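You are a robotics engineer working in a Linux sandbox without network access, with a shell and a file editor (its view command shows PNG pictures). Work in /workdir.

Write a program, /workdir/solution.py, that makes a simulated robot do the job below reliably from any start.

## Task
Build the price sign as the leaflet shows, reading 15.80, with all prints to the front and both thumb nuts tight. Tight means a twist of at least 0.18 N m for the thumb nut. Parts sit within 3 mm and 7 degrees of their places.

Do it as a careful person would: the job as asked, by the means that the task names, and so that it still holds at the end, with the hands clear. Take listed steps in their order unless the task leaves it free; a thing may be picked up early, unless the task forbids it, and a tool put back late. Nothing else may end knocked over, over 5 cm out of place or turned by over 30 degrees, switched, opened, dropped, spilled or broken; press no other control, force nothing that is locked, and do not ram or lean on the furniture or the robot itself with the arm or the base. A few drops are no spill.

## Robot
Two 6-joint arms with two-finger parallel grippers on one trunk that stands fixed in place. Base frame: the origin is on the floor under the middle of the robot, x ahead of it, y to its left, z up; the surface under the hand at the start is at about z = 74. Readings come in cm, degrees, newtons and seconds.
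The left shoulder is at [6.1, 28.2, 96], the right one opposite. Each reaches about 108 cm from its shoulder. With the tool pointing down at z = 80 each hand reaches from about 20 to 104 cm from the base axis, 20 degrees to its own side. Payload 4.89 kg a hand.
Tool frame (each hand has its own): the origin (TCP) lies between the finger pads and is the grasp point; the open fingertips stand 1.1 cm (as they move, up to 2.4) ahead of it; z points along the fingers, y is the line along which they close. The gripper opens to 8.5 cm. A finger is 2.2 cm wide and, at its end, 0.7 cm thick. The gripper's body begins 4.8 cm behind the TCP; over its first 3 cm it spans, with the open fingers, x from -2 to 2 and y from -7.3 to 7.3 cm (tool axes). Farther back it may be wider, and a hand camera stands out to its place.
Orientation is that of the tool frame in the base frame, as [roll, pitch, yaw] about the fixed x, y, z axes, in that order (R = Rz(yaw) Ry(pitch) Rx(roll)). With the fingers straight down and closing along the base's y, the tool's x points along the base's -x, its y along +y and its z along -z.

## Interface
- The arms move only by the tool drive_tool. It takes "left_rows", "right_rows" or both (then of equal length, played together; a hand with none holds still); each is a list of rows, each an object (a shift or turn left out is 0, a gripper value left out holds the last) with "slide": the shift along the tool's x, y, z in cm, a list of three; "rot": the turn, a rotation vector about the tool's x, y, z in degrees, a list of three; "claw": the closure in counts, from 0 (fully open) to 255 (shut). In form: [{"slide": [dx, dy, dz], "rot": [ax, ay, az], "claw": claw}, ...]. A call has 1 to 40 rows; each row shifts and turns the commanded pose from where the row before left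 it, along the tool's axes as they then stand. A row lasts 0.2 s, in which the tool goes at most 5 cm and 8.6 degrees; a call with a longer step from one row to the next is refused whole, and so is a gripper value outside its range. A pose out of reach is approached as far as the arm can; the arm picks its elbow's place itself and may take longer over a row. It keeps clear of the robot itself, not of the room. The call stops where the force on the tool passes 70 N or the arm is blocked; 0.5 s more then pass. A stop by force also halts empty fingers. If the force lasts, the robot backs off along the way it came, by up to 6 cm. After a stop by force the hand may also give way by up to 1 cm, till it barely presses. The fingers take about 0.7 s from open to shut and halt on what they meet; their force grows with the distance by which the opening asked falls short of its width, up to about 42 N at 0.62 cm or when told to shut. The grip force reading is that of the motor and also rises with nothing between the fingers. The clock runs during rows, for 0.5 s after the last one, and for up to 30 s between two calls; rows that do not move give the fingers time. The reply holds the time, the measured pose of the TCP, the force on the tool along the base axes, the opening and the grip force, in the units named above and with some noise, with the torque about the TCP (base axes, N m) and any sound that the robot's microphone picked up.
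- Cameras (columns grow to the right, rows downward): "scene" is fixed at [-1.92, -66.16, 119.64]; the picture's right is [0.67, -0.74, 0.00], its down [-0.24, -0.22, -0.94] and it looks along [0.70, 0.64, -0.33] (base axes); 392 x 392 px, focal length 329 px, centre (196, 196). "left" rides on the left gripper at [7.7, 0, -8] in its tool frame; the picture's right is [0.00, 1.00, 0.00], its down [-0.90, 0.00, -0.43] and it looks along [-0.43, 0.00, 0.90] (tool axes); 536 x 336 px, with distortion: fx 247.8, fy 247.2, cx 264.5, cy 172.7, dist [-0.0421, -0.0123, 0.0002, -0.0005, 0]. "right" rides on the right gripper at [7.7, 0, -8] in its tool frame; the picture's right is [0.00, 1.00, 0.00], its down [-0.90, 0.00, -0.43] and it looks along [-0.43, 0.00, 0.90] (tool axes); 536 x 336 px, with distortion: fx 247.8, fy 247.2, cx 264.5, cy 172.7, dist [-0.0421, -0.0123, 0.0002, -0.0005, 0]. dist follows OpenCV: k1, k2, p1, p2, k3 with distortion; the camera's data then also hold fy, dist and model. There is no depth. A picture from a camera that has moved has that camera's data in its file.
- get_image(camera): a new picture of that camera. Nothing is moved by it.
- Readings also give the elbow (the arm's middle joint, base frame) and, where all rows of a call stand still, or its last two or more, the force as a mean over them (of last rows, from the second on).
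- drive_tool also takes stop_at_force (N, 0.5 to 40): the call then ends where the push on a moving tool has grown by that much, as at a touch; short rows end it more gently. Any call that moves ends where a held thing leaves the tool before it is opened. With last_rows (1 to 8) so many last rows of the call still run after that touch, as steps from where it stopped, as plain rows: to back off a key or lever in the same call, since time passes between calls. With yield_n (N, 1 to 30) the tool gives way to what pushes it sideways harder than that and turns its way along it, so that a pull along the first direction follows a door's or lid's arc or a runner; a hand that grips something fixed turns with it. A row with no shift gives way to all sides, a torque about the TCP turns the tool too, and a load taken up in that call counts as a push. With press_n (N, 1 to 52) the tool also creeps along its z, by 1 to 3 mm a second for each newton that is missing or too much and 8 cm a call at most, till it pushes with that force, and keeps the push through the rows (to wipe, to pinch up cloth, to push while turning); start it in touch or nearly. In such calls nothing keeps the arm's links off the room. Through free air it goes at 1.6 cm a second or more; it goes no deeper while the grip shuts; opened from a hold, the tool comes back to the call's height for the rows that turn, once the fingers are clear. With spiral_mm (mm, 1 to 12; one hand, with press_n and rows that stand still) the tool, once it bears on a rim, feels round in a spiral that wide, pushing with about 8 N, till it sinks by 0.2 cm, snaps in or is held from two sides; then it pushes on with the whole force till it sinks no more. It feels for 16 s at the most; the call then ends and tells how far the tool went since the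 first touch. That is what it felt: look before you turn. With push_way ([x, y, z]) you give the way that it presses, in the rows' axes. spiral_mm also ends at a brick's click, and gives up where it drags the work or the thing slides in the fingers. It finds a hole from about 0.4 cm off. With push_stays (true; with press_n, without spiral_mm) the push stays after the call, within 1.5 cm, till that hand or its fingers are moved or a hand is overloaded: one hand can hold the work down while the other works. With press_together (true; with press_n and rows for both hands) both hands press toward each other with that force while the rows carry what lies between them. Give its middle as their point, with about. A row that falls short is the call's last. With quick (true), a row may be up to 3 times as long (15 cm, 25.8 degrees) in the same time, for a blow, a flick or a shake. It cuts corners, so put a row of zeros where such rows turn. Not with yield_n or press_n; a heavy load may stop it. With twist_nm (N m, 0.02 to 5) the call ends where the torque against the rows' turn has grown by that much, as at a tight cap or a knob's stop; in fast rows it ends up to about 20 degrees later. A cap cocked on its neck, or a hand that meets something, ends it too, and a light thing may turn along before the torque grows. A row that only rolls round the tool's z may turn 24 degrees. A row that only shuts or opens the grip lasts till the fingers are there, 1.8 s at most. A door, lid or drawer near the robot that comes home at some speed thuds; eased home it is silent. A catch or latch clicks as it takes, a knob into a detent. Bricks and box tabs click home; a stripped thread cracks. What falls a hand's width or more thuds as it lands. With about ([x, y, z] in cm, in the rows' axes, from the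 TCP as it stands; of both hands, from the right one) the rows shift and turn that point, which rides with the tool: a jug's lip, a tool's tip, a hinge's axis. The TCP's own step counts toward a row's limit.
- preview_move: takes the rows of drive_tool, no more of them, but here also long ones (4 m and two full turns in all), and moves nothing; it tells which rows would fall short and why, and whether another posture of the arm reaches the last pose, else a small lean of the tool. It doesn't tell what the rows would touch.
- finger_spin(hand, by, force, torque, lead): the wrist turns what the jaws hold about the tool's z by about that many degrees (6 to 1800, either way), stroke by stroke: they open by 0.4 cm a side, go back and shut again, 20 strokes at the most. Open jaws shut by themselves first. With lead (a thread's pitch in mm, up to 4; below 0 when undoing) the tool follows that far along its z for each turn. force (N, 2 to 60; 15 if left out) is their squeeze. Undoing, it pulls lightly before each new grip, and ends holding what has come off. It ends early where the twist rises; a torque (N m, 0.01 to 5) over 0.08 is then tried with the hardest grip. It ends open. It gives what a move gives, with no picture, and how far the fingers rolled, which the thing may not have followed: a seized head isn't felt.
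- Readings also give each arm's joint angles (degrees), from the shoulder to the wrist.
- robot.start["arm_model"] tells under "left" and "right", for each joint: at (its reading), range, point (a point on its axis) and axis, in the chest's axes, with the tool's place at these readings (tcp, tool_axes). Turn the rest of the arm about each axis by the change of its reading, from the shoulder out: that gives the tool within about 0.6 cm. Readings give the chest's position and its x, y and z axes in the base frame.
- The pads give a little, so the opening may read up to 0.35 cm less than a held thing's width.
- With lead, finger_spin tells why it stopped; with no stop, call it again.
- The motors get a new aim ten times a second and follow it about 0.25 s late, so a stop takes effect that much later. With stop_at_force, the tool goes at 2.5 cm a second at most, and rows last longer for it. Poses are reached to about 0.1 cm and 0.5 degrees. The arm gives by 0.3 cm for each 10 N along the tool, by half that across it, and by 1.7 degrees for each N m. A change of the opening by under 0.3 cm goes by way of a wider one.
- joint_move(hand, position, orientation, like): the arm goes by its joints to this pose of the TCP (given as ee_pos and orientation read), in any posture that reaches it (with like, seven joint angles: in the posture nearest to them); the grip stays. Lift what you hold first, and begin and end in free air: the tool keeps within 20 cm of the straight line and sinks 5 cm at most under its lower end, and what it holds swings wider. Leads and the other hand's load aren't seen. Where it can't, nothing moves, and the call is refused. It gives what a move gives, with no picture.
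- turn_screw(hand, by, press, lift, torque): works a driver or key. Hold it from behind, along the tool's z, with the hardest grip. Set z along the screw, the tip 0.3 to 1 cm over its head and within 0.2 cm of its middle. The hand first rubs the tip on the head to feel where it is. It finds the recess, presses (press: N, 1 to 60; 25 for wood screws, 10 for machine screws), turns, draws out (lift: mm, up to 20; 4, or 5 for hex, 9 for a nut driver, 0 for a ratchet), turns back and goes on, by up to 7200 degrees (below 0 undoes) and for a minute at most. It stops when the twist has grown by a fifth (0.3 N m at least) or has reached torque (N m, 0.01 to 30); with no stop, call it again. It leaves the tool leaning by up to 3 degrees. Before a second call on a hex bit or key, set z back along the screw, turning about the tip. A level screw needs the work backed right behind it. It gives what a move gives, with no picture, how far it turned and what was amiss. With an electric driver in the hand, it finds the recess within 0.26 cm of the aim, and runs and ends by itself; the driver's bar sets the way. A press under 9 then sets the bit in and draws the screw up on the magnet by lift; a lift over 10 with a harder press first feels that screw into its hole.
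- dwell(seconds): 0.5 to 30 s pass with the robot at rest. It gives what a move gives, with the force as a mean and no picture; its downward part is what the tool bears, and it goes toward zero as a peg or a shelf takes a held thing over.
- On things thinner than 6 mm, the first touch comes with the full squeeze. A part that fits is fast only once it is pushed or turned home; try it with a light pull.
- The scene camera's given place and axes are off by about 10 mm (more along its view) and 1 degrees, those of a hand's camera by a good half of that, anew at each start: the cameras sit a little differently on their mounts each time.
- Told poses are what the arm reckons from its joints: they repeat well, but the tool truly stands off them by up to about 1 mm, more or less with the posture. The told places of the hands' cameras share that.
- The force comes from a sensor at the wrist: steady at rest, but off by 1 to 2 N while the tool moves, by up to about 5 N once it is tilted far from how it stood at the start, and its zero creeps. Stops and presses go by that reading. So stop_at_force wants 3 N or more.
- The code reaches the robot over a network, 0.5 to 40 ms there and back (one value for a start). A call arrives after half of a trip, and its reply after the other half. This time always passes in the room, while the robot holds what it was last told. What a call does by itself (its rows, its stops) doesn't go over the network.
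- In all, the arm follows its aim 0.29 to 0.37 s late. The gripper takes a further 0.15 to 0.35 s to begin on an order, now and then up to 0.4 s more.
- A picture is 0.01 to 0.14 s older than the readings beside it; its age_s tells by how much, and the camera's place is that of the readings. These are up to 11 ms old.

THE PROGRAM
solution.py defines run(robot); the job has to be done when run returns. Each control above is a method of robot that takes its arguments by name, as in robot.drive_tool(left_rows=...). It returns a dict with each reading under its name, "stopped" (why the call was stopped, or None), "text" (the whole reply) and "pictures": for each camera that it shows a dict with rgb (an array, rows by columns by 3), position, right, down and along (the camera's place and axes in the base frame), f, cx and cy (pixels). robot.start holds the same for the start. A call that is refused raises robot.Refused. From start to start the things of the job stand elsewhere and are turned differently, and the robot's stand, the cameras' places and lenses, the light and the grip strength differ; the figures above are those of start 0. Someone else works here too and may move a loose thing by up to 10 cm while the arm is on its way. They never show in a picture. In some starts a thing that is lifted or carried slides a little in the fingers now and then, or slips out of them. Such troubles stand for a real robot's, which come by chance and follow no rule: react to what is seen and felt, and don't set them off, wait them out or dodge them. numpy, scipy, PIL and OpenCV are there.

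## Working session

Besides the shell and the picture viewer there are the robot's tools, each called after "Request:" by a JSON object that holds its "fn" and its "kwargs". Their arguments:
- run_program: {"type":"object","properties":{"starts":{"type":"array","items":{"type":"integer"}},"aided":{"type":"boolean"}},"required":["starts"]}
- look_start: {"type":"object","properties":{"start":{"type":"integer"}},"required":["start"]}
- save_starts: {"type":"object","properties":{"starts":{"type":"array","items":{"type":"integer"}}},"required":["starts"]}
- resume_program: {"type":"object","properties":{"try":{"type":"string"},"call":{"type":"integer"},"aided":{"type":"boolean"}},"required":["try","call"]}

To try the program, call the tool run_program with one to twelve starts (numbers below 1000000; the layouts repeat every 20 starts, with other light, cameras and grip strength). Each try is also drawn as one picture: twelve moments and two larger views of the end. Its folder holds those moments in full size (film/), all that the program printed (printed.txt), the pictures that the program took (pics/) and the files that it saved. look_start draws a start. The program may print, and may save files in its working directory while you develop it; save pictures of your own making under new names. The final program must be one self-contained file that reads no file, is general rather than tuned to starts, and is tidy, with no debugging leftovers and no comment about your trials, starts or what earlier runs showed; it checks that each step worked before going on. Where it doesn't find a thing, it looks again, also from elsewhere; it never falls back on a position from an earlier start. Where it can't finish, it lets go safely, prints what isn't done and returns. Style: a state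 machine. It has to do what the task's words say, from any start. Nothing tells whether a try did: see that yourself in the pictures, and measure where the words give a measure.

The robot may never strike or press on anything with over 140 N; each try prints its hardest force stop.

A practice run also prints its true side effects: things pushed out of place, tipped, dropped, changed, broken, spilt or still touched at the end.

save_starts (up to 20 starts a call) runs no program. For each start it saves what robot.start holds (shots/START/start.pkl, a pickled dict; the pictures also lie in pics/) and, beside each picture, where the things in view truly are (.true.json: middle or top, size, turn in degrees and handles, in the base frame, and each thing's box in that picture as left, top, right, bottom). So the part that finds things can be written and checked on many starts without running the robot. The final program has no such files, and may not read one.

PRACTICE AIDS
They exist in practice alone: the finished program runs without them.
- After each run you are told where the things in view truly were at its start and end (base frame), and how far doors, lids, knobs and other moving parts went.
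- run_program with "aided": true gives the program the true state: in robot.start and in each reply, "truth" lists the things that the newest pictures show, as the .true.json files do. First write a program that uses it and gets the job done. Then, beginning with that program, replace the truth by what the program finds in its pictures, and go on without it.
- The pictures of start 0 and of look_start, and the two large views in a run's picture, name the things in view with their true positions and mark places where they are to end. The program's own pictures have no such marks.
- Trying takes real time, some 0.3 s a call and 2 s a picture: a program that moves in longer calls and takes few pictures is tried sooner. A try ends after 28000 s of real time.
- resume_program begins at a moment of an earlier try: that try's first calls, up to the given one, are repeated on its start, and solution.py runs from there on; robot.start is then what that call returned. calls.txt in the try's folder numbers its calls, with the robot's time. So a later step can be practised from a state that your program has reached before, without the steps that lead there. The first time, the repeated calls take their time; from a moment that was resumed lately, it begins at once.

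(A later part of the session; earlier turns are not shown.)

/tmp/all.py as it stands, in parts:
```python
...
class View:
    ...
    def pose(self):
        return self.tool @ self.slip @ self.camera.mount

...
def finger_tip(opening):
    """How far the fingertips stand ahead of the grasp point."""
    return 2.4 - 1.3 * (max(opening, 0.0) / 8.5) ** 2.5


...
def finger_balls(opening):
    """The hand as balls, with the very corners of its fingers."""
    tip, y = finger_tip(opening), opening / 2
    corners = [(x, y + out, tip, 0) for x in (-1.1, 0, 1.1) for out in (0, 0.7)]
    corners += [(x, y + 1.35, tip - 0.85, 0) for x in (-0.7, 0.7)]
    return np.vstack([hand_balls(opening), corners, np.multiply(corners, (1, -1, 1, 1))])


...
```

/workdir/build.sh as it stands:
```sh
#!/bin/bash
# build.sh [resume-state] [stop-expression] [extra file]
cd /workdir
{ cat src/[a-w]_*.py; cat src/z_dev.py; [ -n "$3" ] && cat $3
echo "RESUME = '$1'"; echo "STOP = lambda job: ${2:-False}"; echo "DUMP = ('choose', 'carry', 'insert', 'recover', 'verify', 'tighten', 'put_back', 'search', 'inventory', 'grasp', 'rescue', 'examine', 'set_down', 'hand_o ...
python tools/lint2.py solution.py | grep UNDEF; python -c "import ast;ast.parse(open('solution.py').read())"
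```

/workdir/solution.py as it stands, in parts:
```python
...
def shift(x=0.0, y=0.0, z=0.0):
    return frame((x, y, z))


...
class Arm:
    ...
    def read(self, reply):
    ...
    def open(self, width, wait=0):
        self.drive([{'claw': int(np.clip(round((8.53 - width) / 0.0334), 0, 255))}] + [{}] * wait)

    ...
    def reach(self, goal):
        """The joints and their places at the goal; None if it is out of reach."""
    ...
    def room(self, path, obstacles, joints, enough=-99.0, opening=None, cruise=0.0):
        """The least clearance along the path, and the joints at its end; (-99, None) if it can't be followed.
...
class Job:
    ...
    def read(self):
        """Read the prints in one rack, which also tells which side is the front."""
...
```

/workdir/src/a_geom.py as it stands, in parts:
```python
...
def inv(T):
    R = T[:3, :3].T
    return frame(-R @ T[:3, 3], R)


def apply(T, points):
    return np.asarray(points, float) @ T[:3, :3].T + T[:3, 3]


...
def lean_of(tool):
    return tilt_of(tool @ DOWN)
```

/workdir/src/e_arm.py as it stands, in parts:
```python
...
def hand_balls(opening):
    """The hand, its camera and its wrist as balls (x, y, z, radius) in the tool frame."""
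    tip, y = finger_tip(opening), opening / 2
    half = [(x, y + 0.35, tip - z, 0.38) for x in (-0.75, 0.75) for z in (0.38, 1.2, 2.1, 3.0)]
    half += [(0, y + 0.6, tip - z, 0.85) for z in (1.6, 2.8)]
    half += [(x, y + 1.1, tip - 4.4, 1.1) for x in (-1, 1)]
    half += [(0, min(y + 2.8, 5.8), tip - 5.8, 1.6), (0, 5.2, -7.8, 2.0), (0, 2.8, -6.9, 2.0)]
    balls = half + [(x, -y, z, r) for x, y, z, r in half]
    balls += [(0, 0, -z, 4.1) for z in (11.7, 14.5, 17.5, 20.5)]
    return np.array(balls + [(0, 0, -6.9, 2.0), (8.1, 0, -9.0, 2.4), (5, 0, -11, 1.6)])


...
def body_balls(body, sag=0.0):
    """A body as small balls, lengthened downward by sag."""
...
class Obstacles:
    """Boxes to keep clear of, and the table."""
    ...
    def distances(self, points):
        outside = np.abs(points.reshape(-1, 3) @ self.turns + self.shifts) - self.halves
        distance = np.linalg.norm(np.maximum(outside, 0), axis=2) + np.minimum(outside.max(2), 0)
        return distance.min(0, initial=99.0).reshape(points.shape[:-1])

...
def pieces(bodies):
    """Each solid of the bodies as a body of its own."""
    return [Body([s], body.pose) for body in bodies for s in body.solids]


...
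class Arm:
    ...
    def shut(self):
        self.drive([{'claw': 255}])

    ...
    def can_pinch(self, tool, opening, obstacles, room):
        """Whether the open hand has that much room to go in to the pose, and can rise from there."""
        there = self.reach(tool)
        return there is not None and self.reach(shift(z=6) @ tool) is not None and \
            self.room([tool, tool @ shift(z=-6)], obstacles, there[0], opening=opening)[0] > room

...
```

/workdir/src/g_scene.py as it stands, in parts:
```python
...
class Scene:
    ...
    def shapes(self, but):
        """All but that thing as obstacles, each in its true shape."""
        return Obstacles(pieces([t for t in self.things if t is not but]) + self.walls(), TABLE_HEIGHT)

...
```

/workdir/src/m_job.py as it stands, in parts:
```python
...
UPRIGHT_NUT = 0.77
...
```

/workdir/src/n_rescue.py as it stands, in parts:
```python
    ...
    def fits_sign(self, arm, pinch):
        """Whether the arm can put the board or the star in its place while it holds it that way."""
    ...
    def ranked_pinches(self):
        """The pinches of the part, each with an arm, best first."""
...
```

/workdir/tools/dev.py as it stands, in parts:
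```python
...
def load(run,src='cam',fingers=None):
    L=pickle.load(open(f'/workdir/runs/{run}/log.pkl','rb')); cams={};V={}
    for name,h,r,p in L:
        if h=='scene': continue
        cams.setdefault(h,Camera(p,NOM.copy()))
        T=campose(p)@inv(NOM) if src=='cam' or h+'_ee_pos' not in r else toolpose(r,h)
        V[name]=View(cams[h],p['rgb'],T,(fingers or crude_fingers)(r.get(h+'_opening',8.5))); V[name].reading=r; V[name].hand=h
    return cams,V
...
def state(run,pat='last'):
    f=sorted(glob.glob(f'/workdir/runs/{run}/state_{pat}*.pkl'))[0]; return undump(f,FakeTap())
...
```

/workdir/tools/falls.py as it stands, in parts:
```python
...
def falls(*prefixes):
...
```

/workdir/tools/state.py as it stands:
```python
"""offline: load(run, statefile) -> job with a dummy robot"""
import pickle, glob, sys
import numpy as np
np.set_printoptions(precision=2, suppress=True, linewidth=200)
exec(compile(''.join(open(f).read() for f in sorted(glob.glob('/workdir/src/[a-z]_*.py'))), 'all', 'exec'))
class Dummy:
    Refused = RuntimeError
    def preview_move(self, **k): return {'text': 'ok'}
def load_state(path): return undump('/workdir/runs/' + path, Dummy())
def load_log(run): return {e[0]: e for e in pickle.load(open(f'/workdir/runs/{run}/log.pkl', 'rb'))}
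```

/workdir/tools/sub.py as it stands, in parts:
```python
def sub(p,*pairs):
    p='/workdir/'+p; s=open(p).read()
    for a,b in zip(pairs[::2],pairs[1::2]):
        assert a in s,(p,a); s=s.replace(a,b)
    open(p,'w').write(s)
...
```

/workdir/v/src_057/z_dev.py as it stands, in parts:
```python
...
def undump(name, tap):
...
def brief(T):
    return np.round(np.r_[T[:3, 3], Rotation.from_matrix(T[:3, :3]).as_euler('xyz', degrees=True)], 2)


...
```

```bash
cd /workdir && ./build.sh 061_start280/state_choose_1051.pkl False drops.py; grep -c "" solution.py; grep -n "state_choose_1051\|^\[105[01]\]" runs/061_start280/notes.txt | head -3; sed -n 1,3p runs/061_start280/calls.txt; wc -l runs/061_start280/calls.txt
```

```text
2951
601:[1051] 1957s choose star
602:[1051] 1957s recover star
1 0.0 s get_image
2 0.1 s get_image
3 0.1 s preview_move
2173 runs/061_start280/calls.txt
```

Request:
{"fn": "resume_program", "kwargs": {"try": "061_start280", "call": 1051, "aided": true}}

```text
start 280: the program ran to its end; ended at 3314 s after 683 calls; force stops 0; side effects: none; picture: runs/062_start280/film.png
truly, at the start (base frame, cm): sign base middle [70.8, -1.8, 76.2], turned -88.0 degrees; number one tile middle [55.7, 26.4, 78.3], turned -75.0 degrees; number five tile middle [73.9, 18.9, 78.3], turned -91.0 degrees; decimal point tile middle [57.5, 20.0, 78.3], turned -75.0 degrees; number eight tile middle [74.4, 38.6, 78.3], turned -91.0 degrees; number zero tile middle [54.0, 32.8, 78.3], turned -75.0 degrees; unit tile middle [74.3, 32.0, 78.3], turned -91.0 degrees; grooved post middle [65.4, -35.3, 84.0], turned -103.0 degrees; grooved post middle [63.9, -42.2, 84.0], turned 77.0 degrees; middle bar middle [54.1, -4.4, 74.7],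 turned 111.0 degrees; name board middle [84.3, -31.1, 78.4], turned -87.0 degrees; top rail middle [80.1, 5.6, 75.3], turned -88.0 degrees; offer star middle [86.4, 24.2, 79.2], turned -97.0 degrees; thumb nut middle [54.8, -20.9, 74.8], turned -142.0 degrees; thumb nut middle [76.8, -21.3, 74.8], turned -175.0 degrees; number six tile middle [52.2, 39.1, 78.3], turned -75.0 degrees
truly, at the end (base frame, cm): sign base middle [70.8, -1.8, 76.2], turned -88.0 degrees; number one tile middle [70.4, 8.1, 79.1], turned -88.0 degrees; number five tile middle [70.5, 4.0, 79.1], turned -88.0 degrees; decimal point tile middle [70.6, 0.8, 79.1], turned -88.0 degrees; number eight tile middle [70.8, -2.4, 79.1], turned -88.0 degrees; number zero tile middle [70.9, -6.5, 79.1], turned -88.0 degrees; unit tile middle [71.1, -11.0, 79.1], turned -88.0 degrees; grooved post middle [70.2, 11.5, 84.8], turned -89.0 degrees; grooved post middle [71.3, -15.1, 84.8], turned 90.0 degrees; middle bar middle [70.8, -1.7, 83.5], turned 92.0 degrees; name board middle [70.8, -1.7, 87.8], turned -88.0 degrees; top rail middle [70.7, -1.7, 92.9], turned -88.0 degrees; thumb nut middle [71.3, -15.1, 93.6], turned -26.0 degrees; thumb nut middle [70.2, 11.5, 93.6], turned -155.0 degrees; number six tile middle [52.2, 39.1, 78.3], turned -75.0 degrees; near tile holder middle [54.9, 29.6, 75.0], turned -75.0 degrees
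the left arm was stopped: stopped in row 4 (left hand): the force on the tool changed by as much as was asked; the commanded pose now lies on the row's line, as far along as the tool got
TRACED 1337 star at [73.3  5.3 79.7] tilt 22 True err [ 0.01  0.01 -0.04] tilt 23
rescue: the left arm was stopped: stopped in row 4 (left hand): the force on the tool changed by as much as was asked; the commanded pose now lies on the row's line, as far along as the tool got
TRACED 1393 star at [73.3  5.3 79.7] tilt 22 True err [ 0.   -0.   -0.03] tilt 23
rescue: the left arm was stopped: stopped in row 4 (left hand): the force on the tool changed by as much as was asked; the commanded pose now lies on the row's line, as far along as the tool got
TRACED 1449 star at [73.3  5.3 79.8] tilt 22 True err [ 0.   -0.   -0.05] tilt 23
rescue: the left arm was stopped: stopped in row 4 (left hand): the force on the tool changed by as much as was asked; the commanded pose now lies on the row's line, as far along as the tool got
TRACED 1504 star at [73.3  5.3 79.7] tilt 22 True err [-0.    0.01  0.02] tilt 23
rescue: the left arm was stopped: stopped in row 4 (left hand): the force on the tool changed by as much as was asked; the commanded pose now lies on the row's line, as far along as the tool got
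TRACED 1559 star at [73.3  5.3 79.8] tilt 22 True err [-0.01  0.   -0.09] tilt 23
rescue: the right arm was stopped: stopped in row 4 (right hand): the force on the tool changed by as much as was asked; the commanded pose now lies on the row's line, as far along as the tool got
TRACED 1614 star at [73.3  5.3 79.7] tilt 23 True err [0.02 0.   0.02] tilt 23
rescue: the left arm was stopped: stopped in row 4 (left hand): the force on the tool changed by as much as was asked; the commanded pose now lies on the row's line, as far along as the tool got
TRACED 1669 star at [73.3  5.3 79.8] tilt 22 True err [ 0.01  0.02 -0.06] tilt 23
rescue: the left arm was stopped: stopped in row 4 (left hand): the force on the tool changed by as much as was asked; the commanded pose now lies on the row's line, as far along as the tool got
TRACED 1724 star at [73.3  5.3 79.6] tilt 22 True err [-0.01 -0.02  0.06] tilt 23
rescue: the left arm was stopped: stopped in row 4 (left hand): the force on the tool changed by as much as was asked; the commanded pose now lies on the row's line, as far along as the tool got
Not done; still to be fitted: star
step 13 calls 1734 pictures 159 real 1052 own 236 clock 3313.6
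```

```bash
cd /workdir && cp v/final_057.py solution.py; grep -n "pinch \|TRACED" runs/062_start280/notes.txt | cut -c1-150 | head -8; ls runs/062_start280 | grep rescue; python - <<'E'
exec(open('/workdir/tools/state.py').read())
import os
log=load_log('062_start280')
for k,e in log.items():
    if e[2].startswith('rescue') and e[3].get('stop_at_force')==8:
        r=e[4]; s='left' if 'left_rows' in e[3] else 'right'
        print(k,s,r[s+'_ee_pos'],r[s+'_orientation'],r[s+'_ft_force'],r[s+'_torque'],r[s+'_opening'],[l for l in r['text'].split('\n') if 'hardest' in l or 'lean' in l])
E
ls runs/062_start280/film
```

```text
46:    TRACED 1095 star at [73.3  5.3 79.7] tilt 22 True err [0.01 0.03 0.  ] tilt 23
50:    pinch left 6.86 0.33 lean 20.18 20.18 rest 22.43 0.0
101:    TRACED 1150 star at [73.3  5.3 79.8] tilt 22 True err [ 0.02  0.   -0.09] tilt 23
105:    pinch right 6.86 0.34 lean 20.69 20.69 rest 22.11 0.0
156:    TRACED 1205 star at [73.3  5.3 79.7] tilt 22 True err [-0.    0.02 -0.01] tilt 23
160:    pinch left 6.86 0.33 lean 20.34 20.34 rest 22.43 0.0
215:    TRACED 1261 star at [73.3  5.3 79.7] tilt 22 True err [ 0.01 -0.01  0.04] tilt 23
219:    pinch left 6.86 0.33 lean 20.33 20.33 rest 22.35 0.0
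state_rescue_1095.pkl
state_rescue_1150.pkl
state_rescue_1205.pkl
state_rescue_1261.pkl
state_rescue_1337.pkl
state_rescue_1393.pkl
state_rescue_1449.pkl
state_rescue_1504.pkl
state_rescue_1559.pkl
state_rescue_1614.pkl
state_rescue_1669.pkl
state_rescue_1724.pkl
1101 left [74.04, 4.38, 84.1] [-166.2, 14.7, 7.9] [1.2, -1.2, -0.1] [0.17, 0.21, -0.04] 7.77 []
1157 right [73.67, 4.72, 84.32] [-164.9, 14.5, 8.1] [-0.8, 0.1, 1.3] [-0.05, -0.06, 0.03] 7.8 []
1211 left [73.99, 4.26, 84.17] [-165.6, 14.6, 7.7] [0.4, -1.0, 0.5] [0.12, 0.1, -0.06] 7.77 []
1267 left [74.03, 4.52, 84.18] [-165.6, 14.5, 7.8] [0.7, -1.8, 0.5] [0.16, 0.14, -0.03] 7.77 []
1343 left [74.08, 4.46, 84.15] [-165.5, 14.7, 7.5] [0.8, -1.0, 0.3] [0.09, 0.17, -0.01] 7.77 []
1399 left [74.03, 4.46, 84.15] [-165.5, 14.6, 7.8] [0.4, -1.5, 1.4] [0.11, 0.12, -0.01] 7.77 []
1455 left [74.04, 4.47, 84.17] [-165.4, 14.5, 7.8] [1.1, -0.9, 0.7] [0.07, 0.22, -0.01] 7.77 []
1510 left [74.1, 4.44, 84.15] [-165.5, 14.6, 8.1] [0.6, -1.2, 1.2] [0.11, 0.16, 0.01] 7.77 []
1566 right [74.17, 4.58, 84.21] [-165.4, 14.0, 7.0] [-0.6, 0.2, 1.3] [-0.06, -0.01, 0.06] 7.8 []
1620 left [73.85, 4.24, 84.18] [-165.9, 14.7, 7.2] [0.8, -0.8, 0.4] [0.07, 0.2, -0.04] 7.73 []
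1675 left [74.07, 4.47, 84.16] [-165.4, 14.6, 7.7] [0.0, -0.8, 0.7] [0.04, 0.05, -0.03] 7.73 []
1730 left [74.07, 4.49, 84.16] [-165.4, 14.4, 7.7] [0.2, -1.6, 1.7] [0.1, 0.08, -0.04] 7.8 []
00_0s.png
01_83s.png
02_140s.png
03_291s.png
04_563s.png
05_775s.png
06_1066s.png
07_1347s.png
08_1947s.png
09_2664s.png
10_2956s.png
11_3314s.png
```

```bash
cd /workdir && cat > /tmp/a.py <<'E'
exec(open('/workdir/tools/state.py').read())
NOTES=open('/dev/null','w')
job=load_state('062_start280/state_rescue_1095.pkl'); part=job.part
log=load_log('062_start280'); arm=job.arms['left']; arm.read(log[1101][4]); T=arm.pose
print('star',brief(part.pose),'tool in star frame',brief(inv(part.pose)@T), finger_tip(7.77))
print('tool in base frame',brief(inv(job.base.pose)@T))
balls=finger_balls(7.77); P=np.c_[apply(T,balls[:,:3]),balls[:,3]]
for t in job.scene.things:
    o=Obstacles(pieces([t]),0); d=o.distances(P[:,:3])-P[:,3]
    if d.min()<3: print(t.name,d.min().round(2),balls[d.argmin()])
R=job.ranked_pinches()
from collections import Counter
print(len(R),Counter(round(p.width,1) for p,a in R))
for p,a in R[:10]: print(a.side,p.width,round(p.merit,2),brief(p.hold),job.fits_sign(a,p))
E
python /tmp/a.py; ls runs/062_start280/pics | grep png | sort -n | sed -n 12,20p | tr '\n' ' '
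```

```text
star [ 74.96   5.2   75.65 -22.43   0.18  88.19] tool in star frame [  -0.88   -2.4     8.15 -161.39   36.72  -78.2 ] 1.3613993620422231
tool in base frame [  -5.95    3.63   10.1  -166.2    14.7    95.26]
1 2.22 [-1.1  -3.88  1.36  0.  ]
5 2.58 [-1.1   3.88  1.36  0.  ]
. 1.92 [-1.1   3.88  1.36  0.  ]
8 2.04 [-1.1   4.58  1.36  0.  ]
post 2.01 [-1.1  -4.58  1.36  0.  ]
bar 1.18 [-1.1  -4.58  1.36  0.  ]
board 1.87 [-1.1  -4.58  1.36  0.  ]
rail 1.92 [  0.    0.  -11.7   4.1]
star 1.37 [-1.1  -3.88  1.36  0.  ]
16 Counter({np.float64(6.9): 16})
left 6.86 0.14 [  -0.     -0.04    5.21 -144.28   63.68  -57.19] False
right 6.86 0.14 [  -0.     -0.04    5.21 -144.28   63.68  -57.19] False
left 6.86 0.07 [   0.07   -0.69    5.47  144.23   63.72 -122.86] False
right 6.86 0.07 [   0.07   -0.69    5.47  144.23   63.72 -122.86] False
left 6.86 0.33 [  -0.01   -0.02    5.23 -161.19   36.61  -78.52] False
right 6.86 0.33 [  -0.01   -0.02    5.23 -161.19   36.61  -78.52] False
left 6.86 0.25 [  -0.01   -0.03    5.22 -155.94   50.59  -70.97] False
right 6.86 0.25 [  -0.01   -0.03    5.22 -155.94   50.59  -70.97] False
left 6.86 0.16 [   0.09   -0.27    5.53  161.18   36.64 -101.5 ] False
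right 6.86 0.16 [   0.09   -0.27    5.53  161.18   36.64 -101.5 ] False
1162_right.png 1179_left.png 1182_left.png 1185_left.png 1188_left.png 1191_left.png 1194_left.png 1197_left.png 1202_right.png 
```

```bash
cd /workdir && cat > /tmp/a.py <<'E'
exec(open('/workdir/tools/state.py').read())
NOTES=open('/dev/null','w')
job=load_state('062_start280/state_rescue_1095.pkl'); part=job.part
log=load_log('062_start280')
for k,s in ((1101,'left'),(1157,'right'),(1566,'right')):
  arm=job.arms[s]; arm.read(log[k][4]); T=arm.pose
  for t in job.scene.things:
    if t.name in('rail','nut','board','leaflet'):
        P=apply(inv(T),body_balls(t)[:,:3]) if t.name!='rail' else apply(inv(T)@t.pose,np.array([(x,y,1.18) for x in np.arange(-14.5,14.6,.25) for y in (-1.2,1.2)]+[(x,y,2.57) for x in np.arange(-1.5,1.6,.25) for y in (-.53,.53)]))
        r=np.hypot(P[:,0],P[:,1]); i=r.argmin()
        if r[i]<9: print(k,t.name,P[i],r[i].round(2))
E
python /tmp/a.py; grep -n "def hand_solids" -B22 -A14 src/d_parts.py
```

```text
1101 board [-3.44 -0.81  0.86] 3.54
1101 rail [-4.69 -0.42 -7.87] 4.71
1157 board [-3.08 -0.39  0.9 ] 3.11
1157 rail [-4.28 -0.45 -7.78] 4.31
1157 nut [-4.82 -7.49 -5.92] 8.9
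1566 board [-3.59 -0.54  0.92] 3.63
1566 rail [-4.7  -0.3  -7.84] 4.7
75-
76-
77-def leaflet_solids():
78-    return [box('paper', both(42), (0, 0.2), (0, 29.7), turn('x', -27)),
79-            box('figures', both(39), (-0.02, 0), (1.5, 28.2), turn('x', -27))]
80-
81-
82-def finger_tip(opening):
83-    """How far the fingertips stand ahead of the grasp point."""
84-    return 2.4 - 1.3 * (max(opening, 0.0) / 8.5) ** 2.5
85-
86-
87-def finger_solids(opening):
88-    tip, y, solids = finger_tip(opening), opening / 2, [box('unknown', both(5.0), both(7.6), (-12, -4.6))]
89-    for s in (-1, 1):
90-        solids += [box('unknown', both(2.3), (s * (y - 0.03), s * (y + 0.78)), (tip - 4, tip + 0.05)),
91-                   box('unknown', both(1.9), (s * (y + 0.7), s * (y + 1.5)), (tip - 5, tip - 0.7)),
92-                   box('unknown', both(4.2), (s * (y + 0.1), s * (y + 2.4)), (-9, tip - 3.2)),
93-                   box('unknown', both(3.2), (s * y, s * max(y + 5.0, 6.6)), (-9, tip - 3.7))]
94-    return solids
95-
96-
97:def hand_solids(opening):
98-    """The whole hand, with its wrist and its camera."""
99-    return finger_solids(opening) + [box('unknown', both(8.4), both(8.4), (-34, -8.5)),
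100-                                     box('unknown', both(4), both(14.6), (-9, -4.8)),
101-                                     box('unknown', (2, 10.5), both(5), (-12.6, -6.5))]
```

View /workdir/start0/pics/000_scene.png

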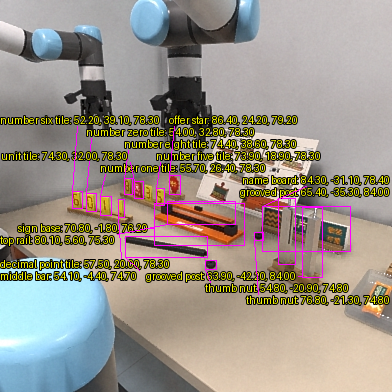

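```bash
cd /workdir && cat > tools/t73.py <<'E'
exec(open('/workdir/tools/state.py').read())
import os
NOTES=open('/dev/null','w')
rows=[]
for run in sorted(glob.glob('/workdir/runs/0[3-6]*')):
    if not os.path.exists(run+'/log.pkl'): continue
    fs=glob.glob(run+'/state_grasp_*.pkl')+glob.glob(run+'/state_rescue_*.pkl')
    if not fs: continue
    log=pickle.load(open(run+'/log.pkl','rb')); byn={e[0]:e for e in log}
    for f in fs:
        n=int(f.split('_')[-1][:-4])
        try: job=undump(f,Dummy())
        except Exception: continue
        m=n+1; shut=None
        while m in byn and byn[m][2].split()[0] in('grasp','rescue'):
            for s in ('left','right'):
                r=byn[m][3].get(s+'_rows')
                if byn[m][1]=='drive_tool' and r and r[0].get('claw')==255: shut=(m,s)
            m+=1
        if not shut: continue
        arm=job.arms[shut[1]]; arm.read(byn[shut[0]][4]); T=arm.pose
        others=Obstacles(pieces([t for t in job.scene.things if t is not job.part]),0)
        best=None
        for a in np.radians(np.arange(0,360,15)):
            rs=np.arange(3,8,0.1); P=np.array([[(r*np.cos(a),r*np.sin(a),z) for r in rs] for z in (-7.9,-9,-10.5)])
            d=others.distances(apply(T,P.reshape(-1,3))).reshape(3,-1).min(0)
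            if (d<0).any():
                r=rs[(d<0).argmax()]
                if best is None or r<best[0]: best=(round(r,1),round(np.degrees(a)))
        if best: rows.append((*best,f[14:],job.part.name))
rows.sort(); print(len(rows))
for r in rows[:25]: print(r)
E
time timeout 570 python tools/t73.py
```

```text
28
(np.float64(4.0), 0, '044_start221/state_rescue_386.pkl', '1')
(np.float64(4.6), 15, '055_start238/state_rescue_581.pkl', 'post')
(np.float64(4.6), 180, '053_start236/state_grasp_392.pkl', '1')
(np.float64(5.0), 210, '061_start280/state_rescue_753.pkl', 'nut')
(np.float64(5.7), 180, '059_start252/state_rescue_645.pkl', '1')
(np.float64(5.8), 180, '061_start258/state_rescue_308.pkl', 'post')
(np.float64(6.5), 165, '038_start213/state_rescue_150.pkl', '5')
(np.float64(6.6), 180, '056_start238/state_grasp_653.pkl', '5')
(np.float64(6.8), 195, '051_start241/state_rescue_338.pkl', '.')
(np.float64(7.3), 45, '049_start235/state_grasp_586.pkl', 'nut')
(np.float64(7.3), 180, '059_start252/state_rescue_739.pkl', '5')
(np.float64(7.3), 180, '061_start258/state_grasp_589.pkl', 'nut')
(np.float64(7.3), 180, '061_start258/state_grasp_670.pkl', 'nut')
(np.float64(7.3), 180, '061_start258/state_grasp_745.pkl', 'nut')
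(np.float64(7.5), 180, '038_start220/state_grasp_676.pkl', 'nut')
(np.float64(7.5), 180, '051_start240/state_grasp_619.pkl', 'nut')
(np.float64(7.6), 165, '059_start248/state_grasp_686.pkl', 'nut')
(np.float64(7.6), 165, '061_start258/state_rescue_276.pkl', 'post')
(np.float64(7.6), 180, '061_start255/state_grasp_702.pkl', 'nut')
(np.float64(7.7), 180, '061_start258/state_grasp_888.pkl', 'nut')
(np.float64(7.7), 300, '051_start238/state_rescue_236.pkl', '.')
(np.float64(7.8), 255, '059_start251/state_rescue_1062.pkl', 'rail')
(np.float64(7.9), 180, '032_start155/state_grasp_517.pkl', 'nut')
(np.float64(7.9), 180, '032_start158/state_grasp_640.pkl', 'nut')
(np.float64(7.9), 180, '038_start215/state_grasp_698.pkl', 'nut')
real	0m45.696s
user	0m42.495s
sys	0m1.480s
```

```bash
cd /workdir && python - <<'E'
exec(open('/workdir/tools/sub.py').read())
sub('src/e_arm.py',"""    balls = half + [(x, -y, z, r) for x, y, z, r in half]
""","""    half += [(side * x, out, -8.9, 1.3) for side in (-1, 1) for x, out in ((3.9, 1.0), (2.8, 2.9))]
    balls = half + [(x, -y, z, r) for x, y, z, r in half]
""")
E
cat > /tmp/a.py <<'E'
exec(open('/workdir/tools/state.py').read())
NOTES=open('/dev/null','w')
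job=load_state('062_start280/state_rescue_1095.pkl'); part=job.part
R=job.ranked_pinches()
print(len(R))
for p,a in R[:10]: print(a.side,p.width,round(p.merit,2),brief(p.hold),round(lean_of(part.pose@p.hold)),job.fits_sign(a,p),a.can_pinch(part.pose@p.hold,p.opening,job.scene.shapes(part),-0.05))
E
python /tmp/a.py; ./build.sh 062_start280/state_rescue_1095.pkl False drops.py
```

```text
12
left 6.86 0.14 [  -0.     -0.04    5.21 -144.28   63.68  -57.19] 47 False False
right 6.86 0.14 [  -0.     -0.04    5.21 -144.28   63.68  -57.19] 47 False False
left 6.86 0.07 [   0.07   -0.69    5.47  144.23   63.72 -122.86] 47 False False
right 6.86 0.07 [   0.07   -0.69    5.47  144.23   63.72 -122.86] 47 False False
left 6.86 0.25 [  -0.01   -0.03    5.22 -155.94   50.59  -70.97] 33 False False
right 6.86 0.25 [  -0.01   -0.03    5.22 -155.94   50.59  -70.97] 33 False False
left 6.86 0.12 [   0.11   -0.59    5.63  155.92   50.63 -109.06] 33 False False
right 6.86 0.12 [   0.11   -0.59    5.63  155.92   50.63 -109.06] 33 False False
left 6.86 0.08 [ -0.07  -0.69   5.47 144.28 -63.68 122.81] 47 False False
right 6.86 0.08 [ -0.07  -0.69   5.47 144.28 -63.68 122.81] 47 False False
```

Request:
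{"fn": "resume_program", "kwargs": {"try": "062_start280", "call": 1095, "aided": true}}

```text
start 280: the program ran to its end; ended at 3037 s after 530 calls; force stops 0; side effects: none; picture: runs/063_start280/film.png
truly, at the start (base frame, cm): sign base middle [70.8, -1.8, 76.2], turned -88.0 degrees; number one tile middle [55.7, 26.4, 78.3], turned -75.0 degrees; number five tile middle [73.9, 18.9, 78.3], turned -91.0 degrees; decimal point tile middle [57.5, 20.0, 78.3], turned -75.0 degrees; number eight tile middle [74.4, 38.6, 78.3], turned -91.0 degrees; number zero tile middle [54.0, 32.8, 78.3], turned -75.0 degrees; unit tile middle [74.3, 32.0, 78.3], turned -91.0 degrees; grooved post middle [65.4, -35.3, 84.0], turned -103.0 degrees; grooved post middle [63.9, -42.2, 84.0], turned 77.0 degrees; middle bar middle [54.1, -4.4, 74.7], turned 111.0 degrees; name board middle [84.3, -31.1, 78.4], turned -87.0 degrees; top rail middle [80.1, 5.6, 75.3], turned -88.0 degrees; offer star middle [86.4, 24.2, 79.2], turned -97.0 degrees; thumb nut middle [54.8, -20.9, 74.8], turned -142.0 degrees; thumb nut middle [76.8, -21.3, 74.8], turned -175.0 degrees; number six tile middle [52.2, 39.1, 78.3], turned -75.0 degrees
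truly, at the end (base frame, cm): sign base middle [70.8, -1.8, 76.2], turned -88.0 degrees; number one tile middle [70.4, 8.1, 79.1], turned -88.0 degrees; number five tile middle [70.5, 4.0, 79.1], turned -88.0 degrees; decimal point tile middle [70.6, 0.8, 79.1], turned -88.0 degrees; number eight tile middle [70.8, -2.4, 79.1], turned -88.0 degrees; number zero tile middle [70.9, -6.5, 79.1], turned -88.0 degrees; unit tile middle [71.1, -11.0, 79.1], turned -88.0 degrees; grooved post middle [70.2, 11.5, 84.8], turned -89.0 degrees; grooved post middle [71.3, -15.1, 84.8], turned 90.0 degrees; middle bar middle [70.8, -1.7, 83.5], turned 92.0 degrees; name board middle [70.8, -1.7, 87.8], turned -88.0 degrees; top rail middle [70.7, -1.7, 92.9], turned -88.0 degrees; thumb nut middle [71.3, -15.1, 93.6], turned -26.0 degrees; thumb nut middle [70.2, 11.5, 93.6], turned -155.0 degrees; number six tile middle [52.2, 39.1, 78.3], turned -75.0 degrees; near tile holder middle [54.9, 29.6, 75.0], turned -75.0 degrees
drag: no hand has a free way to the star
TRACED 1141 star at [73.3  5.3 79.7] tilt 22 True err [ 0.01 -0.03  0.02] tilt 23
drag: no hand has a free way to the star
TRACED 1187 star at [73.3  5.3 79.6] tilt 22 True err [-0.01 -0.02  0.07] tilt 23
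drag: no hand has a free way to the star
TRACED 1233 star at [73.3  5.3 79.7] tilt 22 True err [ 0.02  0.   -0.04] tilt 23
drag: no hand has a free way to the star
TRACED 1279 star at [73.3  5.3 79.7] tilt 23 True err [-0.01  0.   -0.03] tilt 23
drag: no hand has a free way to the star
TRACED 1325 star at [73.3  5.3 79.7] tilt 22 True err [ 0.01 -0.01  0.01] tilt 23
drag: no hand has a free way to the star
TRACED 1371 star at [73.3  5.3 79.7] tilt 22 True err [ 0.   -0.03  0.  ] tilt 23
drag: no hand has a free way to the star
TRACED 1417 star at [73.3  5.3 79.7] tilt 22 True err [-0.03  0.03 -0.02] tilt 23
drag: no hand has a free way to the star
TRACED 1483 star at [73.3  5.3 79.7] tilt 22 True err [-0.   -0.01  0.01] tilt 23
drag: no hand has a free way to the star
TRACED 1529 star at [73.3  5.3 79.7] tilt 22 True err [-0.01 -0.01 -0.01] tilt 23
drag: no hand has a free way to the star
TRACED 1575 star at [73.3  5.3 79.7] tilt 22 True err [-0.   -0.03  0.01] tilt 23
drag: no hand has a free way to the star
TRACED 1621 star at [73.3  5.3 79.7] tilt 22 True err [-0.01  0.03 -0.01] tilt 23
drag: no hand has a free way to the star
Not done; still to be fitted: star
step 13 calls 1625 pictures 138 real 914 own 257 clock 3036.6
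```

```bash
cd /workdir && cp v/final_057.py solution.py; cat > /tmp/a.py <<'E'
exec(open('/workdir/tools/state.py').read())
NOTES=open('/dev/null','w')
job=load_state('062_start280/state_rescue_1095.pkl'); part=job.part
R=job.ranked_pinches(); ob=job.scene.shapes(part)
for p,a in R:
    T=part.pose@p.hold; th=a.reach(T)
    print(a.side,round(lean_of(T)),brief(T),None if th is None else th[0].round(),a.reach(shift(z=6)@T) is not None, th and a.room([T,T@shift(z=-6)],ob,th[0],opening=p.opening)[0])
E
python /tmp/a.py
```

```text
left 47 [  73.      5.28   80.48 -161.03   43.4    17.31] None False None
right 47 [  73.      5.28   80.48 -161.03   43.4    17.31] None False None
left 47 [ 73.51   5.34  80.96 160.54  43.32 -21.27] None False None
right 47 [ 73.51   5.34  80.96 160.54  43.32 -21.27] None False None
left 33 [  73.      5.27   80.49 -164.33   29.07   11.79] [  19.   73.   20.   60.   90. -154.] False -99.0
right 33 [  73.      5.27   80.49 -164.33   29.07   11.79] None False None
left 33 [ 73.36   5.38  81.08 163.91  29.02 -15.61] None False None
right 33 [ 73.36   5.38  81.08 163.91  29.02 -15.61] None False None
left 47 [  73.51    5.19   80.97  161.03  -43.4  -162.69] None False None
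right 47 [  73.51    5.19   80.97  161.03  -43.4  -162.69] None False None
left 47 [  73.51    5.34   80.96 -160.54  -43.32  158.73] None False None
right 47 [  73.51    5.34   80.96 -160.54  -43.32  158.73] None False None
```

```bash
cd /workdir; ./build.sh '' False drops.py
```

```text
(no output)
```

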